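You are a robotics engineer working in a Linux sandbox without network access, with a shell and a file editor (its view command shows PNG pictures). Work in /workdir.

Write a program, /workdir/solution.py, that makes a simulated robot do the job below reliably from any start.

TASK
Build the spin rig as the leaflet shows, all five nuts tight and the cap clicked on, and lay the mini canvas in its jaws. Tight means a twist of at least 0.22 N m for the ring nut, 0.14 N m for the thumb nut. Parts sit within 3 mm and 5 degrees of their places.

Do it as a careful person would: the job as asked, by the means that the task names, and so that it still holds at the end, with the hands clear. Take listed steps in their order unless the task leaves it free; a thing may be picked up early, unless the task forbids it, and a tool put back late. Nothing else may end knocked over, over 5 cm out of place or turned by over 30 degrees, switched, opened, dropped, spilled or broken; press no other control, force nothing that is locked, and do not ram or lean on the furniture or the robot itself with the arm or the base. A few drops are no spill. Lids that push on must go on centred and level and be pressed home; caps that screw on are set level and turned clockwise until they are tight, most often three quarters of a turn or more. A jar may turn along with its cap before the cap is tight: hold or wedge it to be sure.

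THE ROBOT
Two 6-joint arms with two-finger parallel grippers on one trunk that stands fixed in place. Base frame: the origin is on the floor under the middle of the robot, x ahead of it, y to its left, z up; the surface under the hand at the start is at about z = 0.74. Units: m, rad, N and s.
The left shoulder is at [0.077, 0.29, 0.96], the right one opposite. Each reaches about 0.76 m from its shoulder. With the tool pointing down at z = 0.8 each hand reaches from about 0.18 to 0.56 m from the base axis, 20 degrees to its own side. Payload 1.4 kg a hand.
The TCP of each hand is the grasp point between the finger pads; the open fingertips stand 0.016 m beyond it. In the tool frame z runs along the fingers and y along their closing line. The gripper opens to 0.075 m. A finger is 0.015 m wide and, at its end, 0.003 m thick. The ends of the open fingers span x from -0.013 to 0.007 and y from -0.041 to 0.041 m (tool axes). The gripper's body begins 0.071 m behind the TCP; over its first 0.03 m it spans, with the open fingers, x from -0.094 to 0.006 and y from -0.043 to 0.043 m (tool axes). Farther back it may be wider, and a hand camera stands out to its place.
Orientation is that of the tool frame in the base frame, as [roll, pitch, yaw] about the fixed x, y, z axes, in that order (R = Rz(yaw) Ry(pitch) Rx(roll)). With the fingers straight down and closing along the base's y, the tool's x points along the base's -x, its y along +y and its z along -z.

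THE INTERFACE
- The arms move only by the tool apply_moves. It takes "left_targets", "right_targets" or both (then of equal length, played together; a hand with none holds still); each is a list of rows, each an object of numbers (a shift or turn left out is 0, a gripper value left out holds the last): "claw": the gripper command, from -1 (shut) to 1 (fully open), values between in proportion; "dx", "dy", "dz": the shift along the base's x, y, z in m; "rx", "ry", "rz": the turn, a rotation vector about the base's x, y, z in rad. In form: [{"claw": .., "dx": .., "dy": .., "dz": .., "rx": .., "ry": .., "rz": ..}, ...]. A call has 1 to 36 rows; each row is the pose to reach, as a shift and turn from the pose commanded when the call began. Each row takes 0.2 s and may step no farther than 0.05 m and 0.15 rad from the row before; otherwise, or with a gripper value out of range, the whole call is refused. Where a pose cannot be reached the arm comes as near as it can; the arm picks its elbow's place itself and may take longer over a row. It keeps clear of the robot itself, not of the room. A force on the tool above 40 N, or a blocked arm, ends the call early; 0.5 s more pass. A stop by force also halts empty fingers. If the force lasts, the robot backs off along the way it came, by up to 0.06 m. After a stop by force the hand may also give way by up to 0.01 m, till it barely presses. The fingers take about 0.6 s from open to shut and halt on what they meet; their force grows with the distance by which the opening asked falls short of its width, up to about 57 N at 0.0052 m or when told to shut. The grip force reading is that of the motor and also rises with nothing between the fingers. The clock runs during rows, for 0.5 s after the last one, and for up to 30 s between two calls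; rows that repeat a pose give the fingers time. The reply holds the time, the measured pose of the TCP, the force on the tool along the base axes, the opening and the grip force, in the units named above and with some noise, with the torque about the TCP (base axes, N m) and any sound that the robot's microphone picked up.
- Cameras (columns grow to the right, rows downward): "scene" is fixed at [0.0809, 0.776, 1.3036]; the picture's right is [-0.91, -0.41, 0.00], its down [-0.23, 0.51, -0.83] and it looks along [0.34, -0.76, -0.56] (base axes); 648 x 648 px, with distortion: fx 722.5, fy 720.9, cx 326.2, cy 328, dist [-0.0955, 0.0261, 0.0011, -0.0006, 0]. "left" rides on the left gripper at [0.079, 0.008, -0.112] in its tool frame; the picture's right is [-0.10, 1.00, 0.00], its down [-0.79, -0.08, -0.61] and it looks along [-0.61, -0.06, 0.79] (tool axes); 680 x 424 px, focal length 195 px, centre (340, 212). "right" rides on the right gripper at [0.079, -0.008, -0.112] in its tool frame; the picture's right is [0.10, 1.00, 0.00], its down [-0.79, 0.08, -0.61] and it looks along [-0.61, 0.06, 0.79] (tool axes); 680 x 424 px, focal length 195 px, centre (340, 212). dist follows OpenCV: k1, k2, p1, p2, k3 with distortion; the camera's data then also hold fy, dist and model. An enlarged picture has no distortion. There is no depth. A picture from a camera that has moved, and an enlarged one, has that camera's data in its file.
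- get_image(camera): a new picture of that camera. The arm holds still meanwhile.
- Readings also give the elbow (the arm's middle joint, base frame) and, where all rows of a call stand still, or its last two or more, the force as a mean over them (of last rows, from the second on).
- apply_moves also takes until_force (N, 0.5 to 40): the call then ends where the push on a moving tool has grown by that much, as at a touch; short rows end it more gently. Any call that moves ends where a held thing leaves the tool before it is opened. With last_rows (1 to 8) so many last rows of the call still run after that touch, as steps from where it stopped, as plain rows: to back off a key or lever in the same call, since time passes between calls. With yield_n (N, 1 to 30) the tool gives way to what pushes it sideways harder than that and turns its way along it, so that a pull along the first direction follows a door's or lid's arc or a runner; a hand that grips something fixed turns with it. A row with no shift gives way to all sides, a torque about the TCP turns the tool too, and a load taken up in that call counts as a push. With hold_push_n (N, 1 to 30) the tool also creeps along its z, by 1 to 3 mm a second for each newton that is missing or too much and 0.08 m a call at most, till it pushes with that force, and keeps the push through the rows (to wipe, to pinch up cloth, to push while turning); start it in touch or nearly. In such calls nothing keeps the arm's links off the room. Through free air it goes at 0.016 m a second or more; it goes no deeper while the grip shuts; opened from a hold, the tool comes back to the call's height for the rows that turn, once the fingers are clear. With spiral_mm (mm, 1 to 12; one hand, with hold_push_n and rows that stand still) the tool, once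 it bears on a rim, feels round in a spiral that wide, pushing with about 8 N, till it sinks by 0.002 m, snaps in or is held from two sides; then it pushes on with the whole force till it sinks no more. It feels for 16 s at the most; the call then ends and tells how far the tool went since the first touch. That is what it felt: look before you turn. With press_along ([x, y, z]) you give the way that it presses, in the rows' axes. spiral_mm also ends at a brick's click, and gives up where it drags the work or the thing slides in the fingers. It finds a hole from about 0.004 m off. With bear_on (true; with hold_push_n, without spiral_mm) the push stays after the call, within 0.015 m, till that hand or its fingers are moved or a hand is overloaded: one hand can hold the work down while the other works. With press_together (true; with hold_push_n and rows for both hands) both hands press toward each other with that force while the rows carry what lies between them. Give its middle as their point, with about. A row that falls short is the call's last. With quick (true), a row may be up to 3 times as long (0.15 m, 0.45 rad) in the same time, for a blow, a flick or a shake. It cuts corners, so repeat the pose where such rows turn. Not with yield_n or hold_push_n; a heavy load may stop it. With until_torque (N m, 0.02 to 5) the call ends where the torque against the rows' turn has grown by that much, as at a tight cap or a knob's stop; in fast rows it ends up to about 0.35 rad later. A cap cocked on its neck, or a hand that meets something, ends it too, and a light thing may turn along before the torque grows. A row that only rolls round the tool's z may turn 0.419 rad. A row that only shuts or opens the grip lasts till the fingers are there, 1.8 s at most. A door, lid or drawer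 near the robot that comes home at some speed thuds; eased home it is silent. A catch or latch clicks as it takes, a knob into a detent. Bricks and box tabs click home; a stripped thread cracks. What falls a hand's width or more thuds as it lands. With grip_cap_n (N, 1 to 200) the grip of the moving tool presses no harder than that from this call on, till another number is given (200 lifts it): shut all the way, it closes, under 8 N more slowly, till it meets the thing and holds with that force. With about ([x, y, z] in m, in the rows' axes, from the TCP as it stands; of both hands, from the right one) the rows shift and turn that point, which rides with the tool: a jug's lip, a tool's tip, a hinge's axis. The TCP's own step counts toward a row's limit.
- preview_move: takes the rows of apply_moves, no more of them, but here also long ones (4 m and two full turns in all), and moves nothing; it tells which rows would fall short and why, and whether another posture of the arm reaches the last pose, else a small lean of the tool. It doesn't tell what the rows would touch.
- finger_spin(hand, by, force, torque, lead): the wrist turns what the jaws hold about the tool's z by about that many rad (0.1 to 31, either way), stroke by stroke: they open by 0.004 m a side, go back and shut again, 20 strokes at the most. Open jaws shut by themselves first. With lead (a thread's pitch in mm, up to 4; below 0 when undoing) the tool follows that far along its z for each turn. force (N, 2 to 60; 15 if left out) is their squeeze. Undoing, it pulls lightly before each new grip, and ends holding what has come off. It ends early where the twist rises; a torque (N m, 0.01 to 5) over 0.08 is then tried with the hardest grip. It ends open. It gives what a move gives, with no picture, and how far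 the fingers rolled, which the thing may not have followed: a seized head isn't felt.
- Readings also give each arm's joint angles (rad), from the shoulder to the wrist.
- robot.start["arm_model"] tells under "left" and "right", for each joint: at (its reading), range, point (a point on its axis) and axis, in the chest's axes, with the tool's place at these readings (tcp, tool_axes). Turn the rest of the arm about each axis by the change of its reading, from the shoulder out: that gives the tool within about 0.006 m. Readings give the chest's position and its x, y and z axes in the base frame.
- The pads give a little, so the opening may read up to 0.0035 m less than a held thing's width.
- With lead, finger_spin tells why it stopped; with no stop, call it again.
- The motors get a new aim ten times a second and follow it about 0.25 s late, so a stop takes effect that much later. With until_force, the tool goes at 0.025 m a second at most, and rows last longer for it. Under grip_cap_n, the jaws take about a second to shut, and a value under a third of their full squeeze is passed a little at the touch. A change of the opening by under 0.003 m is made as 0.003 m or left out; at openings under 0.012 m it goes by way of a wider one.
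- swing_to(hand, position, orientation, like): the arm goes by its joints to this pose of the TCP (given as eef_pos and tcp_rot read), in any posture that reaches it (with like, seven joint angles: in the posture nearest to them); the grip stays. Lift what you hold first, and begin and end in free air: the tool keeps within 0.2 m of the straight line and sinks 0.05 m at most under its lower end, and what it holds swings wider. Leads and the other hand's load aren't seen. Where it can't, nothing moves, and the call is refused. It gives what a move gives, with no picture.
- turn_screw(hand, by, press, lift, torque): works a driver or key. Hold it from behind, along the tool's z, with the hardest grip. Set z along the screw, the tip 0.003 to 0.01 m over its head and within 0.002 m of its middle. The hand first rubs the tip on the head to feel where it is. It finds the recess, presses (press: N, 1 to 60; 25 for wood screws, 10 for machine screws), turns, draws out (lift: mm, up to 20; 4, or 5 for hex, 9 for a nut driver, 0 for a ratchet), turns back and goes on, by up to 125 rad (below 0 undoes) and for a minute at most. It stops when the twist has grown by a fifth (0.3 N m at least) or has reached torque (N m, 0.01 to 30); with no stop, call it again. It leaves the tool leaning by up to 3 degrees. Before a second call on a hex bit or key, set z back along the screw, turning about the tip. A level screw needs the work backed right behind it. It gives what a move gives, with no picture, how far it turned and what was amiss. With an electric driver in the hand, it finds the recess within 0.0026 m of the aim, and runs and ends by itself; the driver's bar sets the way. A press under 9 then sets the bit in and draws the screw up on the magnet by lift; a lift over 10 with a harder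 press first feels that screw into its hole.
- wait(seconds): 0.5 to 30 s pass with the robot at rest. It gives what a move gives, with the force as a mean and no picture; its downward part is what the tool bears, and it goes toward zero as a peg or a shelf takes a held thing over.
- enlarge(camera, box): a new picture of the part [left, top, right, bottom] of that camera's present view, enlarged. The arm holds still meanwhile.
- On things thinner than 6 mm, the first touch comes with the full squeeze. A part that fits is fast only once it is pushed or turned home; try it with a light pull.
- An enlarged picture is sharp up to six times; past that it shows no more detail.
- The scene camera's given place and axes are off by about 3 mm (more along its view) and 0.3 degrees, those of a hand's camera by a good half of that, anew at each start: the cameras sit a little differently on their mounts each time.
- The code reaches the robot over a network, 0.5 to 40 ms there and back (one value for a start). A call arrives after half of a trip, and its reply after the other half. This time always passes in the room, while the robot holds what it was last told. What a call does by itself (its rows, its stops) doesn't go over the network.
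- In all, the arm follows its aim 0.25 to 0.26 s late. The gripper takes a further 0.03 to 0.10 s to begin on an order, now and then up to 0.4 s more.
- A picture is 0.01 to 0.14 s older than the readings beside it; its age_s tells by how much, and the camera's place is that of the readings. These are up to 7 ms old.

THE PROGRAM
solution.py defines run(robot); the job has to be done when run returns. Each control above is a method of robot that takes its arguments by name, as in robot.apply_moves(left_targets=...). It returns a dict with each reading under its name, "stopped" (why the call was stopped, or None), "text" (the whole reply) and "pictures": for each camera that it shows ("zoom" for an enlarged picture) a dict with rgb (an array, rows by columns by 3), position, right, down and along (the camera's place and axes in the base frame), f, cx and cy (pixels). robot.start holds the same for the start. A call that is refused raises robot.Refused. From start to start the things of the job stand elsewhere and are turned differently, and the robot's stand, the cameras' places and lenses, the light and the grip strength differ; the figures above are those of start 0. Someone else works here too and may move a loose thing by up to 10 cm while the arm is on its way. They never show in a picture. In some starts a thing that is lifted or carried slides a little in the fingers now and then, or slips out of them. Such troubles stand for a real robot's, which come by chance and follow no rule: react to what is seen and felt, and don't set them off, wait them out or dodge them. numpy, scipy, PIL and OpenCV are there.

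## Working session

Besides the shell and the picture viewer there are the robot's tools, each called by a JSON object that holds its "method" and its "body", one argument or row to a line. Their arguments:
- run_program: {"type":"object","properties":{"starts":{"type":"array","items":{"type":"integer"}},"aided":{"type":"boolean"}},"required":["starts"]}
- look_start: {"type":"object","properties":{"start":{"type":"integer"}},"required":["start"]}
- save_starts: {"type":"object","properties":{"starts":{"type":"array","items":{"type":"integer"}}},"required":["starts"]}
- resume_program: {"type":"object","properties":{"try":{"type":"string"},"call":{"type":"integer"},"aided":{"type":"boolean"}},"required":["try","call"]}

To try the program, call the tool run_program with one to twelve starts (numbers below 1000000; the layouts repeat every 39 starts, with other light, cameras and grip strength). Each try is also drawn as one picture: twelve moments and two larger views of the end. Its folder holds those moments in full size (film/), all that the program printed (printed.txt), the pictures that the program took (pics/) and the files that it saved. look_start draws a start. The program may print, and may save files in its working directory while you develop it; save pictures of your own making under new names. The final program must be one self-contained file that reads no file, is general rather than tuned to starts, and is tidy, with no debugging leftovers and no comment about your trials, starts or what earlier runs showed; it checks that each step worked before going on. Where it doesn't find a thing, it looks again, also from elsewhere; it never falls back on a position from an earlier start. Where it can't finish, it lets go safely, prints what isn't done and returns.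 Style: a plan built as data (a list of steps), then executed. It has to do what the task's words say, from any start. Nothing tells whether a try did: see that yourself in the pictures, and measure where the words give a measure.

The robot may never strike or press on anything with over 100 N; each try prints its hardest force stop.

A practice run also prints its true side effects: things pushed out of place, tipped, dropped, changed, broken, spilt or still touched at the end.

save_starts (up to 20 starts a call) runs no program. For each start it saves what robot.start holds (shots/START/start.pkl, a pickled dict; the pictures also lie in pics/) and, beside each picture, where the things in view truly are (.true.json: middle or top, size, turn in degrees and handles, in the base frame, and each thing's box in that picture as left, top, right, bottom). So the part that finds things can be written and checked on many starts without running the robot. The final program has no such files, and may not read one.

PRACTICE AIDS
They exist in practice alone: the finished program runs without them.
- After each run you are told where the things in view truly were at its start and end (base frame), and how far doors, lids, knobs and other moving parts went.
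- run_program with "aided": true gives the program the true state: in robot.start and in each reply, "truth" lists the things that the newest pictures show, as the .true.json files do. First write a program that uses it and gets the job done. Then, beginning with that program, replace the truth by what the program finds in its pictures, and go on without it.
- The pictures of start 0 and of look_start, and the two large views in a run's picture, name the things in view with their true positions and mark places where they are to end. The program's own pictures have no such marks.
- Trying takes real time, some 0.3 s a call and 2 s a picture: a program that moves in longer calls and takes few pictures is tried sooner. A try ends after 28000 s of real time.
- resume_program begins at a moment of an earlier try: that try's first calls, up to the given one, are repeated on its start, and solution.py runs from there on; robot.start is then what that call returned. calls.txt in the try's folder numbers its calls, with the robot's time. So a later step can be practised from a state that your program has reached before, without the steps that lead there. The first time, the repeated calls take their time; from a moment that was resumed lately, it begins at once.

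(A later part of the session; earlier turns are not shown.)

```bash
cd /workdir; cat src/e_belief.py src/f_arm.py src/g_parts.py
```

```text
# ---------------------------------------------------------------- what is known of where things are

def moved_about(slopes, origin, point):
    """Slopes of a rigid motion about origin, restated about point."""
    return np.vstack([slopes[:3] + np.cross(slopes[3:].T, point - origin).T, slopes[3:]])


class Belief:
    """The joint uncertainty of all that is estimated: the errors of both arms and the poses of all bodies."""

    def __init__(self):
        self.cov = np.zeros((0, 0))
        self.members = []

    def enrol(self, member, sigma):
        member.slot = np.arange(len(self.cov), len(self.cov) + len(sigma))
        self.cov = block_diag(self.cov, np.diag(np.square(sigma)))
        self.members.append(member)

    def fade(self, slot, keep, sigma):
        """Keeps this share of what is known of some numbers and adds fresh doubt."""
        self.cov[slot] *= keep
        self.cov[:, slot] *= keep
        self.cov[slot, slot] += np.square(sigma)

    def slopes(self, camera, body):
        """How the body's pose before the camera depends on all estimated numbers."""
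        point, back = body.frame()[:3, 3], camera.frame()[:3, :3].T
        slopes = body.slopes(point) - camera.slopes(point)
        return np.vstack([back @ slopes[:3], back @ slopes[3:]])

    def absorb(self, slopes, cov, information, pull):
        """Takes in a measurement of quantities with these slopes and this expected scatter."""
        gain = np.linalg.solve((np.eye(len(cov)) + information @ cov).T, slopes @ self.cov).T
        change = gain @ pull
        self.cov -= gain @ information @ slopes @ self.cov
        self.cov = (self.cov + self.cov.T) / 2
        for member in self.members:
            member.correct(change[member.slot])


class Body:
    """Something with an uncertain pose on its parent: another body, an arm, or None for the room."""

    def __init__(self, belief, shape, parent, local, sigma):
        self.belief, self.shape, self.parent, self.local = belief, shape, parent, local
        belief.enrol(self, sigma)

    def frame(self):
        return self.local if self.parent is None else self.parent.frame() @ self.local

    def put(self, parent, frame, sigma):
        """Starts afresh from this pose in the room, riding on parent."""
        self.parent, self.local = parent, frame if parent is None else inverse(parent.frame()) @ frame
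        self.belief.fade(self.slot, 0, sigma)

    def doubt(self, sigma):
        self.belief.fade(self.slot, 1, sigma)

    def slopes(self, point):
        if self.parent is None:
            slopes, axes = np.zeros((6, len(self.belief.cov))), np.eye(3)
        else:
            slopes, axes = self.parent.slopes(point), self.parent.frame()[:3, :3]
        slopes[:, self.slot] += moved_about(block_diag(axes, axes), self.frame()[:3, 3], point)
        return slopes

    def correct(self, change):
        self.local = nudged(self.local, change)


class Gauge:
    """The share by which all things of one shape look farther off than they are, because their outline looks smaller."""

    def __init__(self, belief, shape):
        self.share = 0.0
        belief.enrol(self, [0.2 * MM / shape.ball[1]])

    def correct(self, change):
        self.share += change[0]
# ---------------------------------------------------------------- one arm

OFFSET, SAG, PLAY, WOBBLE = (slice(6 * i, 6 * i + 6) for i in range(4))
FOOT_SHIFT, TOOL_SHIFT = slice(24, 27), slice(27, 30)
WOBBLE_SIGMA = np.array([1.5, 2.0, 2.0, 3.0, 3.0, 3.0]) * 1e-3
ARM_SIGMA = np.r_[0.015, 0.02, 0.025, 0.05, 0.05, 0.06, 0, 0.002, 0.004, 0.015, 0.015, 0, [0.0012] * 6,
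                  WOBBLE_SIGMA, [2 * MM] * 3, [2 * MM] * 3]
HALF_PLAY = 0.002
LAG_TERMS = np.array([[0, 0, 5.8, 0], [-1.5, -0.3, 3.5, 2], [-2, 0, 5.5, 1.9], [0, -3, 10, 4], [0, -22, 6.7, 32], [0, 0, 10.5, 0]]) * 1e-3
LAG_SIGMA = np.array([[2, 0, 2, 0], [3, 0.4, 3, 0.4], [3, 0.7, 3, 0.6], [3, 8, 3, 8], [2, 10, 2, 10], [2, 0, 3, 0]]) * 1e-3
LAG_SCATTER = np.array([2.5, 4.5, 6.5, 5, 3, 3.5]) * 1e-3
STILL = 0.0012
STIFFNESS = np.array([80.0, 80.0, 80.0, 10.0, 10.0, 10.0])
ROW_SHIFT, ROW_TURN, MOST_ROWS = 0.047, 0.14, 36
ROW_KEYS = ('dx', 'dy', 'dz', 'rx', 'ry', 'rz')


def steps_from(start, aims):
    """Poses as shifts and turns from start. A turn goes on growing past half a circle."""
    last = np.zeros(3)
    for aim in aims:
        step = gap(aim, start)
        if length(step[3:] - last) > np.pi:
            step[3:] -= 2 * np.pi * unit(step[3:])
        last = step[3:]
        yield step


class Friction:
    """Learns how far each motor trails its aim, by the way it runs and the load it bears."""

    def __init__(self):
        self.terms, self.cov = LAG_TERMS.copy(), np.array([np.diag(sigma ** 2) for sigma in LAG_SIGMA])

    @staticmethod
    def causes(load, way):
        return np.stack(np.broadcast_arrays(1.0, load, way, way * np.abs(load)), axis=-1)

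    def lag(self, load, way):
        return np.sum(self.causes(load, way) * self.terms, axis=-1)

    def learn(self, load, way, lag, moved):
        surprise = np.clip(lag - self.lag(load, way), -2.5 * LAG_SCATTER, 2.5 * LAG_SCATTER)
        for joint in np.flatnonzero(moved | (way * surprise > LAG_SCATTER)):
            causes, cov = self.causes(load, way)[joint], self.cov[joint] + np.diag([0.0005, 0, 0.0005, 0]) ** 2
            gain = cov @ causes / (causes @ cov @ causes + LAG_SCATTER[joint] ** 2)
            self.terms[joint] += gain * surprise[joint]
            self.cov[joint] = cov - np.outer(gain, causes @ cov)


class Arm:
    """Moves one arm, knows how its links stand against the readings, and makes up for friction and play."""

    def __init__(self, robot, side, belief):
        self.robot, self.side, self.belief = robot, side, belief
        self.errors = np.zeros(len(ARM_SIGMA))
        self.errors[PLAY] = HALF_PLAY * np.array([1, 0.3, 0.3, 1, 1, 1])
        self.friction = Friction()
        self.last_way = np.zeros(6)
        self.motors = self.motors_in(robot.start)
        self.command, self.adrift, self.claw, self.partner = None, False, 1.0, None
        self.grasp, self.held, self.heard, self.caution = None, None, '', 1.0
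        belief.enrol(self, ARM_SIGMA)
        self.fingers = {sign: Body(belief, FINGERS[sign], self, np.eye(4), np.zeros(6)) for sign in FINGERS}
        self.read(robot.start)
        picture = robot.start['pictures'][side]
        axes = Rotation.from_matrix(np.column_stack([picture['right'], picture['down'], picture['along']]))
        mount = inverse(tool_frame(side, self.motors)) @ pose(picture['position'], axes.as_matrix())
        self.camera = Body(belief, None, self, mount, doubts(2, 2, 0.2, 0.2))
        self.lens = View.of(picture)

    def motors_in(self, reply):
        rotation = Rotation.from_euler('xyz', reply[self.side + '_tcp_rot']).as_matrix()
        return solve_joints(self.side, pose(reply[self.side + '_eef_pos'], rotation))

    def read(self, reply):
        motors = self.motors_in(reply)
        travel = motors - self.motors
        self.take_stance(motors, np.clip(self.last_way + travel * (np.abs(travel) > 0.0006) / HALF_PLAY, -1, 1),
                         reply[self.side + '_opening'])
        self.force, self.torque = np.array(reply[self.side + '_ft_force']), np.array(reply[self.side + '_torque'])
        self.clock = reply['time_s']

    def stance(self):
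        return self.motors, self.last_way, self.opening

    def take_stance(self, motors, last_way, opening):
        """Notes where the motors stand; the farther they have gone, the less is known of the links' wobble."""
        keep = np.exp(-np.abs(motors - self.motors).max() / 0.8)
        self.errors[WOBBLE] *= keep
        self.belief.fade(self.slot[WOBBLE], keep, np.sqrt((1 - keep ** 2) * WOBBLE_SIGMA ** 2 + 0.0005 ** 2))
        self.motors, self.last_way, self.opening, self.known = motors, last_way, opening, None
        for sign, finger in self.fingers.items():
            finger.local = pose((0, sign * opening / 2, 0))

    def in_range(self, joints, margin=0.04):
        return np.clip(joints, JOINT_LOW + self.errors[OFFSET] + margin, JOINT_HIGH + self.errors[OFFSET] - margin)

    def load(self, joints):
        return gravity_torques(link_frames(self.side, joints))

    def twist(self, joints):
        """How far the links stand from the motors' angles, play aside."""
        return self.errors[OFFSET] + self.errors[WOBBLE] + self.errors[SAG] * self.load(joints)

    def joints(self):
        if self.known is None:
            joints = self.motors + self.twist(self.motors) - self.errors[PLAY] * self.last_way
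            self.known = joints, self.tool_at(joints)
        return self.known[0].copy()

    def frame(self):
        self.joints()
        return self.known[1]

    def tool_at(self, joints):
        return pose(self.errors[FOOT_SHIFT]) @ tool_frame(self.side, joints) @ pose(self.errors[TOOL_SHIFT])

    def joints_for(self, tool):
        return solve_joints(self.side, pose(-self.errors[FOOT_SHIFT]) @ tool @ pose(-self.errors[TOOL_SHIFT]))

    def leeway(self, joints):
        """How far the nearest motor is from the end of its range."""
        motors = joints - self.errors[OFFSET]
        return np.minimum(motors - JOINT_LOW, JOINT_HIGH - motors).min(axis=-1)

    def slopes(self, point):
        frames = link_frames(self.side, self.joints())
        axes = np.array([frames[i, :3, axis] for i, axis in enumerate(JOINT_AXES)])
        by_joint = np.vstack([np.cross(axes, point - frames[:6, :3, 3]).T, axes.T])
        slopes = np.zeros((6, len(self.belief.cov)))
        slopes[:, self.slot] = np.hstack([by_joint, by_joint * gravity_torques(frames), -by_joint * self.last_way, by_joint,
                                          np.eye(6, 3), np.vstack([frames[6, :3, :3], np.zeros((3, 3))])])
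        return slopes

    def correct(self, change):
        self.errors, self.known = self.errors + change, None

    def call(self, name, **arguments):
        """Any control of the robot that leaves this arm's commanded pose unknown."""
        self.command = None
        reply = getattr(self.robot, name)(**arguments)
        self.read(reply)
        self.heard += str(reply.get('heard', ''))
        return reply

    def anchor(self):
        """Makes the pose in which the arm stands its commanded pose. Close to the trunk the robot may refuse, and it is only roughly so."""
        aim = tool_frame(self.side, np.clip(self.motors + self.friction.lag(self.load(self.motors), 0), JOINT_LOW + 0.004, JOINT_HIGH - 0.004))
        self.adrift = True
        with suppress(self.robot.Refused):
            self.call('swing_to', hand=self.side, position=aim[:3, 3].tolist(),
                      orientation=Rotation.from_matrix(aim[:3, :3]).as_euler('xyz').tolist())
            self.adrift = False
        self.command = aim

    def send(self, aims, **options):
        """Commands these tool poses, one a row. Tells whether all rows ran."""
        aims = list(aims)
        while aims:
            steps = itertools.takewhile(lambda step: length(step[3:]) < 4, steps_from(self.command, aims[:MOST_ROWS]))
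            rows = [dict(zip(ROW_KEYS, step.tolist()), claw=self.claw) for step in steps]
            reply = self.call('apply_moves', **{self.side + '_targets': rows}, **options)
            if reply['stopped'] or 'out of reach' in reply['text']:
                self.partner.command = None
                return False
            self.command, aims = aims[len(rows) - 1], aims[len(rows):]
        return True

    def bend_for(self, force, point):
        """How far the motors must be aimed beyond their places to push with this force at a point."""
        frames = link_frames(self.side, self.joints())
        return np.array([np.cross(frames[i, :3, axis], point - frames[i, :3, 3]) @ force for i, axis in enumerate(JOINT_AXES)]) / STIFFNESS

    def follow(self, path, rest=2, free=True, bend=np.zeros(6), **options):
        """Takes the links through these joint angles, one a row. Tells whether all rows ran."""
        if self.command is None or self.adrift:
            self.anchor()
        lean = np.atleast_2d(bend)[-1]
        at, way, before, places, ways = self.joints(), np.sign(lean) * (np.abs(lean) > STILL), self.motors, [], []
        for joints in path:
            moving = np.abs(joints - at) > STILL
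            way = np.where(moving, np.sign(joints - at), way)
            at = np.where(moving | (way * (joints - at) > 0), joints, at)
            places.append(at)
            ways.append(way)
        places, ways, aims = np.array(places), np.array(ways), [solve_joints(self.side, self.command)]
        motors = places - self.twist(places) + self.errors[PLAY] * np.where(ways == 0, self.last_way, ways)
        for aim in np.clip(motors + bend + self.friction.lag(self.load(places), ways), JOINT_LOW + 0.004, JOINT_HIGH - 0.004):
            aims += list(self.rows_between(aims[-1], aim, 3 if options.get('quick') else 1))
        done = self.send(tool_frame(self.side, np.array(aims[1:] + aims[-1:] * rest)), **options)
        if done and len(path) > 3:
            self.last_way = np.where(np.abs(path[-1] - path[-4]) > 0.02, way, self.last_way)
            self.known = None
        if done and free and rest:
            self.friction.learn(self.load(at), way, aims[-1] - self.motors, way * (self.motors - before) > 0.004)
        return done

    def rows_between(self, start, end, haste):
        """Joint angles from start to end in as few rows as the robot takes."""
        for count in itertools.count(1):
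            joints = np.linspace(start, end, count + 1)
            tools = tool_frame(self.side, joints)
            steps = [gap(b, a) for a, b in zip(tools, tools[1:])]
            if all(length(step[:3]) < haste * ROW_SHIFT and length(step[3:]) < haste * ROW_TURN for step in steps):
                return joints[1:]

    def open_to(self, opening):
        before, self.claw = self.claw, float(np.clip(2 * opening / FULL_OPENING - 1, -1, 1))
        if self.claw != before or abs(self.opening - opening) > 0.003:
            self.work_fingers()

    def shut(self, force):
        self.claw = -1.0
        self.work_fingers(grip_cap_n=force)

    def work_fingers(self, **options):
        if self.command is None:
            self.anchor()
        self.send([self.command], **options)

    def picture(self, box=None):
        reply = self.robot.get_image(camera=self.side) if box is None else self.robot.enlarge(camera=self.side, box=box)
        return View.of(next(iter(reply['pictures'].values())))
# ---------------------------------------------------------------- the kit

def ring_shape(outer, inner, height):
    return Shape().drum(outer, 0, height).circle(inner, height).circle(inner, 0)


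def hub_shape():
    shape = Shape().drum(29, 0, 8).drum(10.6, 8, 38, rims='foot').drum(9, 38, 39.5, rims='top', sides=False).circle(7.2, 39.5)
    for x in (-23, 23):
        shape.drum(2.5, 8, 13.4, x)
    return shape


def bar_shape(notch_on_top):
    shape = Shape().box(-128, -15.4, -15, 15, 0, 10).box(15.4, 128, -15, 15, 0, 10)
    shape.box(-15.4, 15.4, -15, 15, *((0, 5) if notch_on_top else (5, 10))).circle(11.2, 5 if notch_on_top else 10)
    for sign in (-1, 1):
        shape.drum(3, 10, 26, sign * 113, rims='foot').circle(2, 27, sign * 113)
        shape.drum(2.5, 10, 14, sign * 92)
        if notch_on_top:
            shape.circle(3.1, 10, sign * 23)
    return shape


def jaw_shape():
    shape = Shape().box(-31.5, -10, -11, 11, 0, 28).box(-10, 31.5, -11, 11, 0, 5.5)
    return shape.prism([(-17, 28), (-10, 28), (-10, 40), (-13.5, 40), (-17, 36)], -11, 11).circle(2.9, 5.5, -0.7).circle(3.55, 5.5, 20.2)


RIBS = np.array([-79.5, -26.5, 26.5, 79.5])


def board_shape():
    shape = Shape().box(-107.5, 107.5, -29, 29, 0, 4)
    for x in RIBS:
        shape.box(x - 3, x + 3, -23, 23, 4, 12)
    return shape


def stand_shape():
    shape = Shape().prism([(0, 0), (3, 0), (153, 259), (150, 260)], -210, 210).block(3, 170, -210, 210, 0, 3)
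    return shape.hull([(x, y, z) for x, z in ((3, 0), (170, 0), (150, 255)) for y in (-170, 170)])


def lying(shape, roll=0.0, pitch=0.0, above=0.0):
    """The pose of a shape that is turned by these degrees and rests so many mm above the table, its middle over the origin."""
    rotation = turn((0, pitch * DEG, 0)) @ turn((roll * DEG, 0, 0))
    middle = rotation @ (0, 0, shape.ball[0][2])
    return pose((-middle[0], -middle[1], above * MM - (shape.skin(0.004) @ rotation[2]).min()), rotation)


class Kind:
    """A sort of thing. period is the turn after which it looks the same, 0 if it is round; usual and fallen tell how it may lie."""

    def __init__(self, name, count, shape, colour, period=0.0, usual=((0, 0, 0),), fallen=()):
        self.name, self.count, self.shape, self.colour, self.period = name, count, shape, colour, period
        self.large = shape.ball[1] > 0.07
        self.usual, self.fallen = ([lying(shape, *way) for way in ways] for ways in (usual, fallen))
        self.on_plate = [lying(shape, roll, pitch, PLATE_TOP) for roll, pitch, _ in {FLAT, *fallen}]

    def on_rib(self, frame):
        return len(self.usual) > 1 and abs(carry(frame, self.shape.ball[0])[2] - TABLE_Z - 0.014) < 0.006

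    def doubts_at(self, frame, sideways):
        """How well the pose of a thing is known that was found lying so."""
        if self.on_rib(frame):
            return doubts(sideways, 1.5, 6, 20)
        if abs(frame[2, 2]) < 0.99:
            return doubts(sideways, 0.5, 2, 10)
        return doubts(sideways, 0.15, 0.1, 3 if self.large else 7)


HUB_SEAT, PLATE_TOP = 46, 10
ON_RIB = ((0, 0, 12), (0, 25, 4))
FLAT, ON_EDGE = (0, 0, 0), (90, 0, 0)
BASE = Kind('base', 1, Shape().drum(80, 0, 10).drum(18, 10, 29).circle(17, 30).drum(4, 30, 86)
            .drum(2.8, 86, 91, rims='top').circle(1.9, 92), 'dark')
WASHER = Kind('bearing washer', 2, ring_shape(16, 4.4, 5), 'grey', usual=ON_RIB, fallen=[FLAT])
CAGE = Kind('ball cage', 1, Shape().drum(16, 1, 5).circle(4.4, 5).circle(4.4, 1).drum(3, 0, 1, rims='none', sides=False), 'yellow', usual=ON_RIB, fallen=[FLAT])
BUSH = Kind('bush', 1, ring_shape(7, 4.15, 38), 'bronze', fallen=[ON_EDGE])
SLEEVE = Kind('splash sleeve', 1, ring_shape(23, 18.5, 34), 'grey', fallen=[ON_EDGE])
HUB = Kind('hub', 1, hub_shape(), 'dark', np.pi, fallen=[(121.5, 0, 0)])
LOWER_BAR = Kind('lower bar', 1, bar_shape(True), 'blue', np.pi)
UPPER_BAR = Kind('upper bar', 1, bar_shape(False), 'yellow', np.pi)
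WIDE_WASHER = Kind('wide washer', 1, ring_shape(20, 11, 4), 'grey', usual=ON_RIB, fallen=[FLAT])
RING_NUT = Kind('ring nut', 1, ring_shape(17.5, 11.05, 12), 'red', fallen=[ON_EDGE])
CAP = Kind('cap', 1, Shape().drum(9, 0, 9).drum(4, 9, 11, rims='none', sides=False), 'dark', fallen=[ON_EDGE])
JAW = Kind('jaw', 4, jaw_shape(), 'grey', 2 * np.pi, fallen=[ON_EDGE, (-90, 0, 0), (0, -90, 0)])
THUMB_NUT = Kind('thumb nut', 4, ring_shape(9.3, 3.25, 11), 'yellow', fallen=[ON_EDGE])
CANVAS = Kind('canvas', 1, Shape().box(-75, 75, -75, 75, 0, 16), 'white', np.pi / 2, usual=[(0, 0, 47)], fallen=[FLAT])
BOARD = Kind('washer board', 1, board_shape(), 'any', np.pi)
STAND = Kind('leaflet stand', 1, stand_shape(), 'grey', 2 * np.pi)
RISER = Kind('drying block', 1, Shape().drum(50, 0, 60), 'any')
KIT = (CANVAS, BASE, LOWER_BAR, UPPER_BAR, HUB, JAW, SLEEVE, RING_NUT, WIDE_WASHER, CAGE, WASHER, BUSH, THUMB_NUT, CAP)
BARS = (LOWER_BAR, UPPER_BAR)
REVERSIBLE = (WASHER, CAGE, BUSH, SLEEVE, WIDE_WASHER, RING_NUT, THUMB_NUT)
FURNITURE = (STAND, BOARD, RISER)
```

```bash
cd /workdir; cat src/h_world.py src/i_find.py
```

```text
# ---------------------------------------------------------------- the scene as it is known

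ROUNDS = ((1, 4), (1, 3), (0, 3), (0, 2), (0, 2))
SEEN, WELL_SEEN = 0.5, 0.75
FEW_POINTS = 30
PLAY_ON_SEAT = {LOWER_BAR: doubts(0.15, 0.05, 0.05, 0.3), UPPER_BAR: doubts(0.15, 0.05, 0.05, 0.5), JAW: doubts(0.2, 0.1, 0.3, 1.1)}
Sighting = namedtuple('Sighting', 'terms slopes cov fit support count')


def shape_doubt(term):
    """How far a fit may be off because edges are blurred and the shape is not quite true, mostly along the line of sight."""
    along = np.r_[term.frame[:3, 3], 0, 0, 0] * (0.001 + 0.04 * MM / term.shape.ball[1])
    return np.diag(doubts(0.06, 0.06, 0.1, 0.1) ** 2) + np.outer(along, along)


class Thing(Body):
    def __init__(self, belief, kind):
        super().__init__(belief, kind.shape, None, np.eye(4), np.zeros(6))
        self.kind, self.known, self.fitted = kind, False, kind is BASE
        self.seat, self.screwed, self.tight = None, 0.0, False

    def found(self, frame):
        """Takes it to lie about there, on the table or on what it came on."""
        self.put(None, frame, self.kind.doubts_at(frame, 5))
        self.known = True

    def lose(self):
        """Keeps where it was last seen as the place to search from."""
        self.put(None, self.frame(), np.zeros(6))
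        self.known, self.fitted = False, self.kind is BASE

    def mount(self, carrier, seat, sigma):
        """Takes it to be a part of the rig, with this pose on its carrier."""
        self.put(carrier, carrier.frame() @ seat, sigma)
        self.known, self.fitted, self.seat = True, True, seat

    def stir(self, sigma):
        """Allows for a fitted part having moved about its seat."""
        self.local = nudged(self.seat, 0.7 * gap(self.local, self.seat))
        self.belief.fade(self.slot, 0.7, sigma)

    def has_fallen(self):
        return self.frame()[2, 2] < 0.5

    def rides_on(self, carrier):
        return self.parent is carrier or (isinstance(self.parent, Thing) and self.parent.rides_on(carrier))

    @contextmanager
    def turned(self, angle):
        """For a while, supposes it turned about its own axis."""
        local, self.local = self.local, self.local @ upright(0, 0, 0, angle)
        yield
        self.local = local

    def middle(self):
        return carry(self.frame(), self.shape.ball[0])


class World:
    """Both arms and all things, and the means to check them against pictures."""

    def __init__(self, robot):
        self.robot, self.belief, self.rng = robot, Belief(), np.random.default_rng(0)
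        self.arms = [Arm(robot, side, self.belief) for side in SHOULDERS]
        self.arms[0].partner, self.arms[1].partner = self.arms[::-1]
        self.things = [Thing(self.belief, kind) for kind in KIT + FURNITURE for _ in range(kind.count)]
        self.gauges = {kind.shape: Gauge(self.belief, kind.shape) for kind in KIT + FURNITURE}
        self.spared, self.base_slid = [], False

    @contextmanager
    def sparing(self, shape, frame):
        """For a while, supposes this room to be taken."""
        self.spared.append((shape, frame, 0.0))
        yield
        self.spared.pop()

    def all(self, kind):
        return [thing for thing in self.things if thing.kind is kind]

    def one(self, kind):
        return self.all(kind)[0]

    def rotor(self):
        hub = self.one(HUB)
        return [thing for thing in self.things if thing.fitted and (thing is hub or thing.rides_on(hub))]

    def loosen_rotor(self, yaw, tilt):
        """Allows for the hub having turned and rocked by about so many degrees, and for the play of what is on it."""
        for part in self.rotor():
            if part.kind is HUB:
                part.seat = upright(0, 0, HUB_SEAT * MM, yaw_of(part.local))
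                part.stir(doubts(0.1 + 0.2 * tilt, 0.05 + 0.2 * tilt, tilt, yaw))
            elif part.kind is JAW or part.kind in BARS and not self.one(RING_NUT).tight:
                part.stir(PLAY_ON_SEAT[part.kind])
            elif part.kind is UPPER_BAR:
                part.doubt(doubts(0.03, 0, 0.02, 0.15))

    def settle_rotor(self):
        """Takes the rotor to stand level on its bearing, as it does when no hand bears on it."""
        hub, base = self.one(HUB), self.one(BASE)
        if hub.fitted:
            hub.mount(base, upright(0, 0, HUB_SEAT * MM, yaw_of(hub.local)), doubts(0.4, 0.2, 0.5, 4))

    def robot_solids(self, arm):
        """The shapes of an arm but for its camera, with their poses."""
        frames, tool = link_frames(arm.side, arm.joints()), arm.frame()
        solids = [(shape, frames[link]) for link, shape in ARM_LINKS.items()] + [(PALM, tool)]
        return solids + [(shapes[sign], finger.frame()) for sign, finger in arm.fingers.items()
                         for shapes in (FINGERS, FINGER_ROOTS)]

    def blockers(self, arm, but=()):
        """All that may hide something from this arm's camera, but for the bodies named."""
        other, back = arm.partner, inverse(arm.camera.frame())
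        own = [body.shape for body in but if body.parent is arm]
        solids = [(shape, frame, 1.0 * MM) for shape, frame in self.robot_solids(arm)[2:] if shape not in own]
        solids += [(shape, frame, 6 * MM) for shape, frame in self.robot_solids(other) + [(CAMERA_STALK, other.frame()), (PLATFORM, np.eye(4))]]
        solids += [(thing.shape, thing.frame(), -0.2 * MM if thing.kind in (BOARD, RISER, BASE) else 0.3 * MM)
                   for thing in self.things if thing.known and thing not in but]
        return [(shape, back @ frame, margin) for shape, frame, margin in solids]

    def sight(self, arm, views, bodies, rounds=ROUNDS, draws=700):
        """Fits bodies to pictures that this arm has just taken, without yet believing the outcome."""
        back, blockers = inverse(arm.camera.frame()), self.blockers(arm, bodies)
        terms, slopes = [], []
        for body in bodies:
            frame, slope = back @ body.frame(), self.belief.slopes(arm.camera, body)
            if body.shape in self.gauges:
                slope[:3, self.gauges[body.shape].slot] = frame[:3, 3:]
                frame[:3, 3] *= 1 + self.gauges[body.shape].share
            near = [item for item in blockers if may_cover(body.shape, frame, *item[:2])]
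            terms += [Term(view, body.shape, frame, near) for view in views]
            slopes += [slope] * len(views)
        slopes = np.vstack(slopes)
        cov = slopes @ self.belief.cov @ slopes.T + block_diag(*[
            np.tile(shape_doubt(term), (len(views), len(views))) for term in terms[::len(views)]])
        fit = fit_edges(terms, cov, rounds, search_all(terms, cov, len(views), self.rng, draws) if draws else None)
        counts = fit.counts.reshape(len(bodies), -1).sum(axis=1)
        support = (fit.support * fit.counts).reshape(len(bodies), -1).sum(axis=1) / np.maximum(counts, 1)
        return Sighting(terms, slopes, cov, fit, dict(zip(bodies, support)), dict(zip(bodies, counts)))

    def believe(self, sighting, least=SEEN, but=()):
        """Takes in the fits of those bodies that were well seen, and tells which these are."""
        seen = [body for body, support in sighting.support.items() if support > least and sighting.count[body] >= 12 and body not in but]
        sound = np.repeat([body in seen for body in sighting.support], len(sighting.terms) // len(sighting.support))
        self.belief.absorb(sighting.slopes, sighting.cov, block_diag(*sighting.fit.information * sound[:, None, None]),
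                           (sighting.fit.pull * sound[:, None]).ravel())
        return seen

    def doubtful(self, sighting, things):
        """Those of the things that were in sight but did not fit well."""
        return [thing for thing in things if sighting.count[thing] >= FEW_POINTS and sighting.support[thing] < WELL_SEEN]

    def refit(self, arm, view, thing, frames, sigma):
        """Fits a thing as it is thought to lie, or afresh from one of some poses if that is clearly better. Tells how well it fits."""
        def trial():
            sighting = self.sight(arm, [view], [thing])
            return sighting.support[thing] * min(sighting.count[thing] / FEW_POINTS, 1), sighting, thing.local, self.belief.cov.copy()
        trials = [trial()]
        for frame in itertools.takewhile(lambda _: trials[-1][0] < 0.9, frames):
            thing.put(thing.parent, frame, sigma)
            trials.append(trial())
        best, needed = max(trials, key=lambda trial: trial[0]), np.interp(trials[0][0], (0.3, 0.9), (0.58, 0.97))
        support, sighting, thing.local, self.belief.cov = best if best[0] > needed else trials[0]
        self.believe(sighting)
        LOG('  REFIT' if best[0] > needed else '  kept', thing.kind.name, np.round([trial[0] for trial in trials], 2).tolist(), gap(thing.local, trials[0][2]) * ([1000] * 3 + [57.3] * 3))
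        return support
# ---------------------------------------------------------------- finding things anywhere on the table

WHOLE_TABLE = ((0.08, -0.66), (0.98, 0.72))
Guess = namedtuple('Guess', 'merit kind frame')


class Shot:
    """A picture with the pose of its camera and what stood in its way."""

    def __init__(self, world, arm, view):
        self.arm, self.stance, self.view, self.camera = arm, arm.stance(), view, arm.camera.frame()
        self.blockers = world.blockers(arm, [world.one(BOARD)])

    @cached_property
    def open_sight(self):
        """For each pixel, whether it can show the table."""
        rows, columns = np.mgrid[2:self.view.height:4, 2:self.view.width:4]
        rays = self.view.rays(np.c_[columns.ravel(), rows.ravel()])
        depth = (self.camera[2, 3] - TABLE_Z) / np.maximum(-rays @ self.camera[2, :3], 0.1)
        free = unhidden(rays * 0.9 * depth[:, None], [item for item in self.blockers if item[0].ball[1] > 0.02])
        free = cv2.erode(free.reshape(rows.shape).astype(np.uint8), np.ones((3, 3), np.uint8), borderValue=0)
        return cv2.resize(free.astype(np.float32), (self.view.width, self.view.height))


class Sweep:
    """Lays pictures onto level planes over the table and slides the outlines of shapes across the edges there."""

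    def __init__(self, shots, cell, area=WHOLE_TABLE):
        self.shots, self.cell, self.corner = shots, cell, np.array(area[0])
        self.grid = np.stack(np.meshgrid(*[np.arange(a, b, cell) for a, b in zip(*area)], indexing='ij'), axis=-1)
        self.planes, self.responses = {}, {}

    def plane(self, height):
        """The edges at a height above the table, as the cosine and sine of twice their direction."""
        if height not in self.planes:
            total, weights = np.zeros(self.grid.shape, np.float32), np.full(self.grid.shape[:2], 0.1, np.float32)
            points = np.dstack([self.grid, np.full(self.grid.shape[:2], TABLE_Z + height)]).astype(np.float32)
            for shot in self.shots:
                back, rise = inverse(shot.camera).astype(np.float32), shot.camera[2, 3] - TABLE_Z - height
                seen = points @ back[:3, :3].T + back[:3, 3]
                view = shot.view.level(int(np.log2(max(self.cell * shot.view.focal / max(rise, 0.05), 1))))
                grain = seen[..., 2] / shot.view.focal * np.sqrt(np.sqrt(np.einsum('ijk,ijk->ij', seen, seen)) / max(rise, 0.01))
                weight = sample(shot.open_sight, shot.view.project(seen)) * (seen[..., 2] > 0.03) / (1 + (grain / self.cell) ** 4)
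                flat = sample(view.tone, view.project(seen))
                along_x, along_y = cv2.Sobel(flat, -1, 0, 1, scale=1 / 8), cv2.Sobel(flat, -1, 1, 0, scale=1 / 8)
                xx, yy, xy = (np.einsum('ijk,ijk->ij', a, b) for a, b in ((along_x, along_x), (along_y, along_y), (along_x, along_y)))
                share = weight / (xx + yy + 7.0 ** 2)
                total += np.dstack([(xx - yy) * share, 2 * xy * share])
                weights += weight
            self.planes[height] = total / weights[..., None]
        return self.planes[height]

    def response(self, shape, frame):
        """How well the level edges of a shape, standing so over the origin, are met at each place."""
        eye = carry(inverse(frame), (0, 0, 0.6))
        points, ways = shape.edges(eye, self.cell)
        keep = ~shape.hides(eye, points, -0.15 * MM) & (np.abs(ways @ frame[2, :3]) < 0.6)
        points, ways = carry(frame, points[keep]), ways[keep] @ frame[:3, :3].T
        double = 2 * np.arctan2(ways[:, 0], -ways[:, 1])
        heights = np.round(points[:, 2] / (2 * self.cell)) * 2 * self.cell
        half = int(np.abs(points[:, :2]).max() / self.cell) + 1
        cells = np.round(points[:, :2] / self.cell).astype(int) + half
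        total = np.zeros(self.grid.shape[:2], np.float32)
        for height in np.unique(heights):
            for channel, part in enumerate((np.cos(double), np.sin(double))):
                kernel = np.zeros((2 * half + 1,) * 2, np.float32)
                np.add.at(kernel, tuple(cells[heights == height].T), part[heights == height] / len(points))
                total += cv2.filter2D(self.plane(round(height, 4))[..., channel], -1, kernel, borderType=cv2.BORDER_CONSTANT)
        return total

    def vacant(self, things):
        """Which cells are under none of these things."""
        points = np.dstack([self.grid, np.full(self.grid.shape[:2], TABLE_Z)]).reshape(-1, 3)
        free = np.ones(len(points), bool)
        for thing in things:
            if not thing.fitted:
                near = np.linalg.norm(points - thing.middle(), axis=1) < thing.shape.ball[1] + 0.06
                level = points[near] + (thing.frame()[2, 3] + 0.003 - TABLE_Z) * UP
                free[near] &= thing.shape.distance(carry(inverse(thing.frame()), level)) > 0.004
        return free.reshape(self.grid.shape[:2])

    def best_responses(self, kind, rest):
        """For each cell the best response of a thing that lies in this way, and the turn that gives it."""
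        key = kind, rest.tobytes()
        if key not in self.responses:
            span = kind.period if abs(rest[2, 2]) > 0.99 else 2 * np.pi
            notch = (2 if kind.large and kind is not STAND else 3.5) * self.cell / kind.shape.ball[1]
            yaws = np.linspace(0, span, max(int(span / notch), 1), endpoint=False)
            best, best_yaw = np.full(self.grid.shape[:2], -1, np.float32), np.zeros(self.grid.shape[:2], np.float32)
            for yaw in yaws[np.cos(yaws) > 0.8] if kind is STAND else yaws:
                response = self.response(kind.shape, upright(0, 0, 0, yaw) @ rest)
                best_yaw[response > best] = yaw
                best = np.maximum(best, response)
            self.responses[key] = best, best_yaw
        return self.responses[key]

    def guesses(self, kind, rest, count, vacant):
        """The likeliest places of a thing that lies on the table in this way."""
        best, best_yaw = self.best_responses(kind, rest)
        if kind is STAND:
            vacant = vacant & (self.grid[..., 0] > 0.45) & (np.abs(self.grid[..., 1]) < 0.33)
        else:
            vacant = vacant & (np.linalg.norm(np.abs(self.grid) - SHOULDERS['left'][:2], axis=2) < 0.77)
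        found, best = [], best * vacant
        for _ in range(count):
            cell = np.unravel_index(best.argmax(), best.shape)
            found.append(Guess(best[cell], kind, upright(*self.grid[cell], TABLE_Z, best_yaw[cell]) @ rest))
            best[np.sum((self.grid - self.grid[cell]) ** 2, axis=2) < min(0.8 * kind.shape.ball[1], 0.04) ** 2] = -1
        return [guess for guess in found if guess.merit > 0.06]


def tint(shots, shape, frame):
    """The colour of a thing against the table round it: its red, its blue and its brightness, as logarithms."""
    skin = shape.skin(max(shape.ball[1] / 12, 1.5 * MM))
    angles, radii = np.linspace(0, 2 * np.pi, 48), shape.ball[1] + np.tile((0.015, 0.015, 0.09), 16)
    around = carry(frame, shape.ball[0]) * (1, 1, 0) + np.c_[radii * np.cos(angles), radii * np.sin(angles), np.full(48, TABLE_Z)]
    tints = []
    for shot in shots:
        back = inverse(shot.camera)
        colours = []
        for seen, own in ((carry(back @ frame, skin), -0.3 * MM), (carry(back, around), 0)):
            seen = seen[shot.view.holds(shot.view.project(seen)) & (seen[:, 2] > 0.03)]
            seen = seen[unhidden(seen, [(shape, back @ frame, own)] + shot.blockers)]
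            if len(seen) > 5:
                logs = np.log(sample(shot.view.rgb, shot.view.project(seen)[None])[0] + 10.0)
                colours.append(np.median(np.c_[logs[:, 0] - logs[:, 1], logs[:, 2] - logs[:, 1], logs[:, 1]], axis=0))
        if len(colours) == 2:
            tints.append(colours[0] - colours[1])
    return np.median(tints, axis=0) if tints else np.zeros(3)


def polish(shots, guess, sigma, rng):
    """Fits a guess to the pictures that show it best: its pose, the share of its edges that are met, and those pictures."""
    shape, sights = guess.kind.shape, []
    for shot in shots:
        frame = inverse(shot.camera) @ guess.frame
        if frame[2, 3] > 0.05 and (shape.ball[1] > 0.1 or shot.view.holds(shot.view.project(frame[:3, 3]))):
            term = Term(shot.view, shape, frame, [item for item in shot.blockers if may_cover(shape, frame, *item[:2])])
            sights.append((len(visible_edges(term)[0]), term, shot))
    sights = [sight for sight in sorted(sights, key=lambda sight: -sight[0])[:3] if sight[0] >= 14]
    if not sights:
        return guess.frame, 0.0, []
    _, terms, shots = zip(*sights)
    slopes = np.vstack([block_diag(shot.camera[:3, :3].T, shot.camera[:3, :3].T) for shot in shots])
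    cov = slopes * sigma ** 2 @ slopes.T + np.diag(np.tile(doubts(0.9, 0.9, 0.15, 0.15) ** 2, len(terms)))
    start = None
    if shape.ball[1] > 0.07 or sigma[3] > 5 * DEG:
        start = cov[:, :6] @ np.linalg.solve(cov[:6, :6], search_edges(terms[0], cov[:6, :6], rng, 400))
    fit = fit_edges(terms, cov, ((0, 4), (0, 3), (0, 2), (0, 2)), start)
    change = sigma ** 2 * (slopes.T @ np.linalg.solve(cov, fit.steps.ravel()))
    return nudged(guess.frame, change), fit.support @ fit.counts / max(fit.counts.sum(), 1), shots


def colour_misfit(colour, tints):
    """How badly the tints of a thing go with the colour that it should have."""
    red, blue, bright = tints
    excess = {'any': [0], 'grey': [0.08 - blue, red - 0.05], 'white': [0.03 - blue, -0.5 * bright],
              'dark': [0.5 * (bright + 0.35), -blue, red - 0.15], 'blue': [0.25 - blue], 'red': [0.3 - red, -0.3 - blue],
              'yellow': [blue + 0.1, red - 0.35, 0.3 * (-0.7 - bright)], 'bronze': [0.08 - red, blue + 0.03, red - 0.5]}[colour]
    return 1.5 * np.sum(np.maximum(excess, 0))


def overlap(a, frame_a, b, frame_b, floor=0.0):
    """Whether two shapes cannot both be there, on a floor that is this high above the table."""
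    if length(carry(frame_a, a.ball[0]) - carry(frame_b, b.ball[0])) > a.ball[1] + b.ball[1]:
        return False
    if a.ball[1] > b.ball[1]:
        return overlap(b, frame_b, a, frame_a, floor)
    points = carry(frame_a, a.skin(0.004))
    shadow = points * (1, 1, 0) + (TABLE_Z + floor + 0.003) * UP
    return any(np.mean(b.distance(carry(inverse(frame_b), spots)) < 0.001) > 0.25 for spots in (points, shadow))


def candidates(sweep, kind, rests, vacant, rng):
    """Guesses of where things of a kind lie, each fitted to the pictures and rated anew."""
    for rest in rests:
        for guess in sweep.guesses(kind, rest, kind.count + 6, vacant):
            starts, sigma = [guess.frame], kind.doubts_at(guess.frame, 5)
            if kind is STAND:
                starts, sigma = [guess.frame @ pose((0, y, 0)) for y in (-0.1, 0, 0.1)], np.array([0.012, 0.04, 0, 0, 0, 0.05])
            elif kind in BARS:
                starts = [guess.frame @ pose((x, 0, 0)) for x in (-0.025, -0.012, 0, 0.012, 0.025)]
            for start in starts:
                frame, support, shots = polish(sweep.shots, guess._replace(frame=start), sigma, rng)
                yield Guess(support + 0.4 * guess.merit - colour_misfit(kind.colour, tint(shots, kind.shape, frame)), kind, frame)


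def share_out(things, guesses, least):
    """Gives things one place each, so that the merits of their guesses add up to the most."""
    places = []
    for guess in sorted(guesses, key=lambda guess: -guess.merit):
        rivals = next((rivals for rivals in places if overlap(guess.kind.shape, guess.frame, rivals[0].kind.shape, rivals[0].frame)), None)
        if rivals:
            rivals.append(guess)
        else:
            places.append([guess])
    offers = [[next((guess for guess in rivals if guess.kind is thing.kind), Guess(least, None, None)) for rivals in places] for thing in things]
    merits = np.reshape([guess.merit for row in offers for guess in row], (len(things), len(places)))
    for row, column in zip(*linear_sum_assignment(merits, maximize=True)):
        if offers[row][column].kind:
            things[row].found(offers[row][column].frame)


def census(world, shots, wanted, least, area=WHOLE_TABLE, fallen=False):
    """Looks in the shots for the wanted things, the large ones first, and takes the likeliest places for theirs.

    Fallen things may lie on their sides, and on the plate of the base.
    """
    def is_free(guess):
        return not any(overlap(guess.kind.shape, guess.frame, other.shape, other.frame(), fallen * other.fitted * PLATE_TOP * MM) for other in there)
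    for cell, large in ((0.006, True), (0.002, False)):
        sweep, guesses = Sweep(shots, cell, area), True
        on_plate = np.abs(np.linalg.norm(sweep.grid - world.one(BASE).frame()[:2, 3], axis=2) - 0.054) < 0.028
        while guesses:
            missing = [thing for thing in wanted if not thing.known and thing.kind.large == large]
            there = [thing for thing in world.things if thing.known and thing.kind is not BOARD]
            vacant, guesses = sweep.vacant(there), []
            for kind in dict.fromkeys(thing.kind for thing in missing):
                guesses += candidates(sweep, kind, kind.usual + kind.fallen * fallen, vacant, world.rng)
                if fallen and not large:
                    guesses += candidates(sweep, kind, kind.on_plate, vacant & on_plate, world.rng)
            guesses = [guess for guess in guesses if guess.merit > least and is_free(guess)]
            share_out(missing, guesses, least)


def find_supports(world, shots):
    """Finds the board by the washers that lie on it, and takes the riser to be under the canvas."""
    board, riser, canvas = world.one(BOARD), world.one(RISER), world.one(CANVAS)
    if canvas.known and not riser.known:
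        riser.found(upright(*canvas.frame()[:2, 3]))
    places = np.array([thing.middle()[:2] for thing in world.things if thing.known and thing.kind.on_rib(thing.frame())])
    if not board.known and len(places):
        sweep = Sweep(shots, 0.003, (places.min(axis=0) - 0.2, places.max(axis=0) + 0.2))
        near = np.linalg.norm(sweep.grid - np.median(places, axis=0), axis=2) < 0.09

        def rating(guess):
            on_board = carry(inverse(guess.frame), np.c_[places, np.zeros(len(places))])
            return guess.merit + 0.2 * np.sum((np.abs(on_board[:, :1] - RIBS * MM).min(axis=1) < 0.014) & (np.abs(on_board[:, 1]) < 0.025))
        board.found(max(candidates(sweep, BOARD, BOARD.usual, near, world.rng), key=rating).frame)
```

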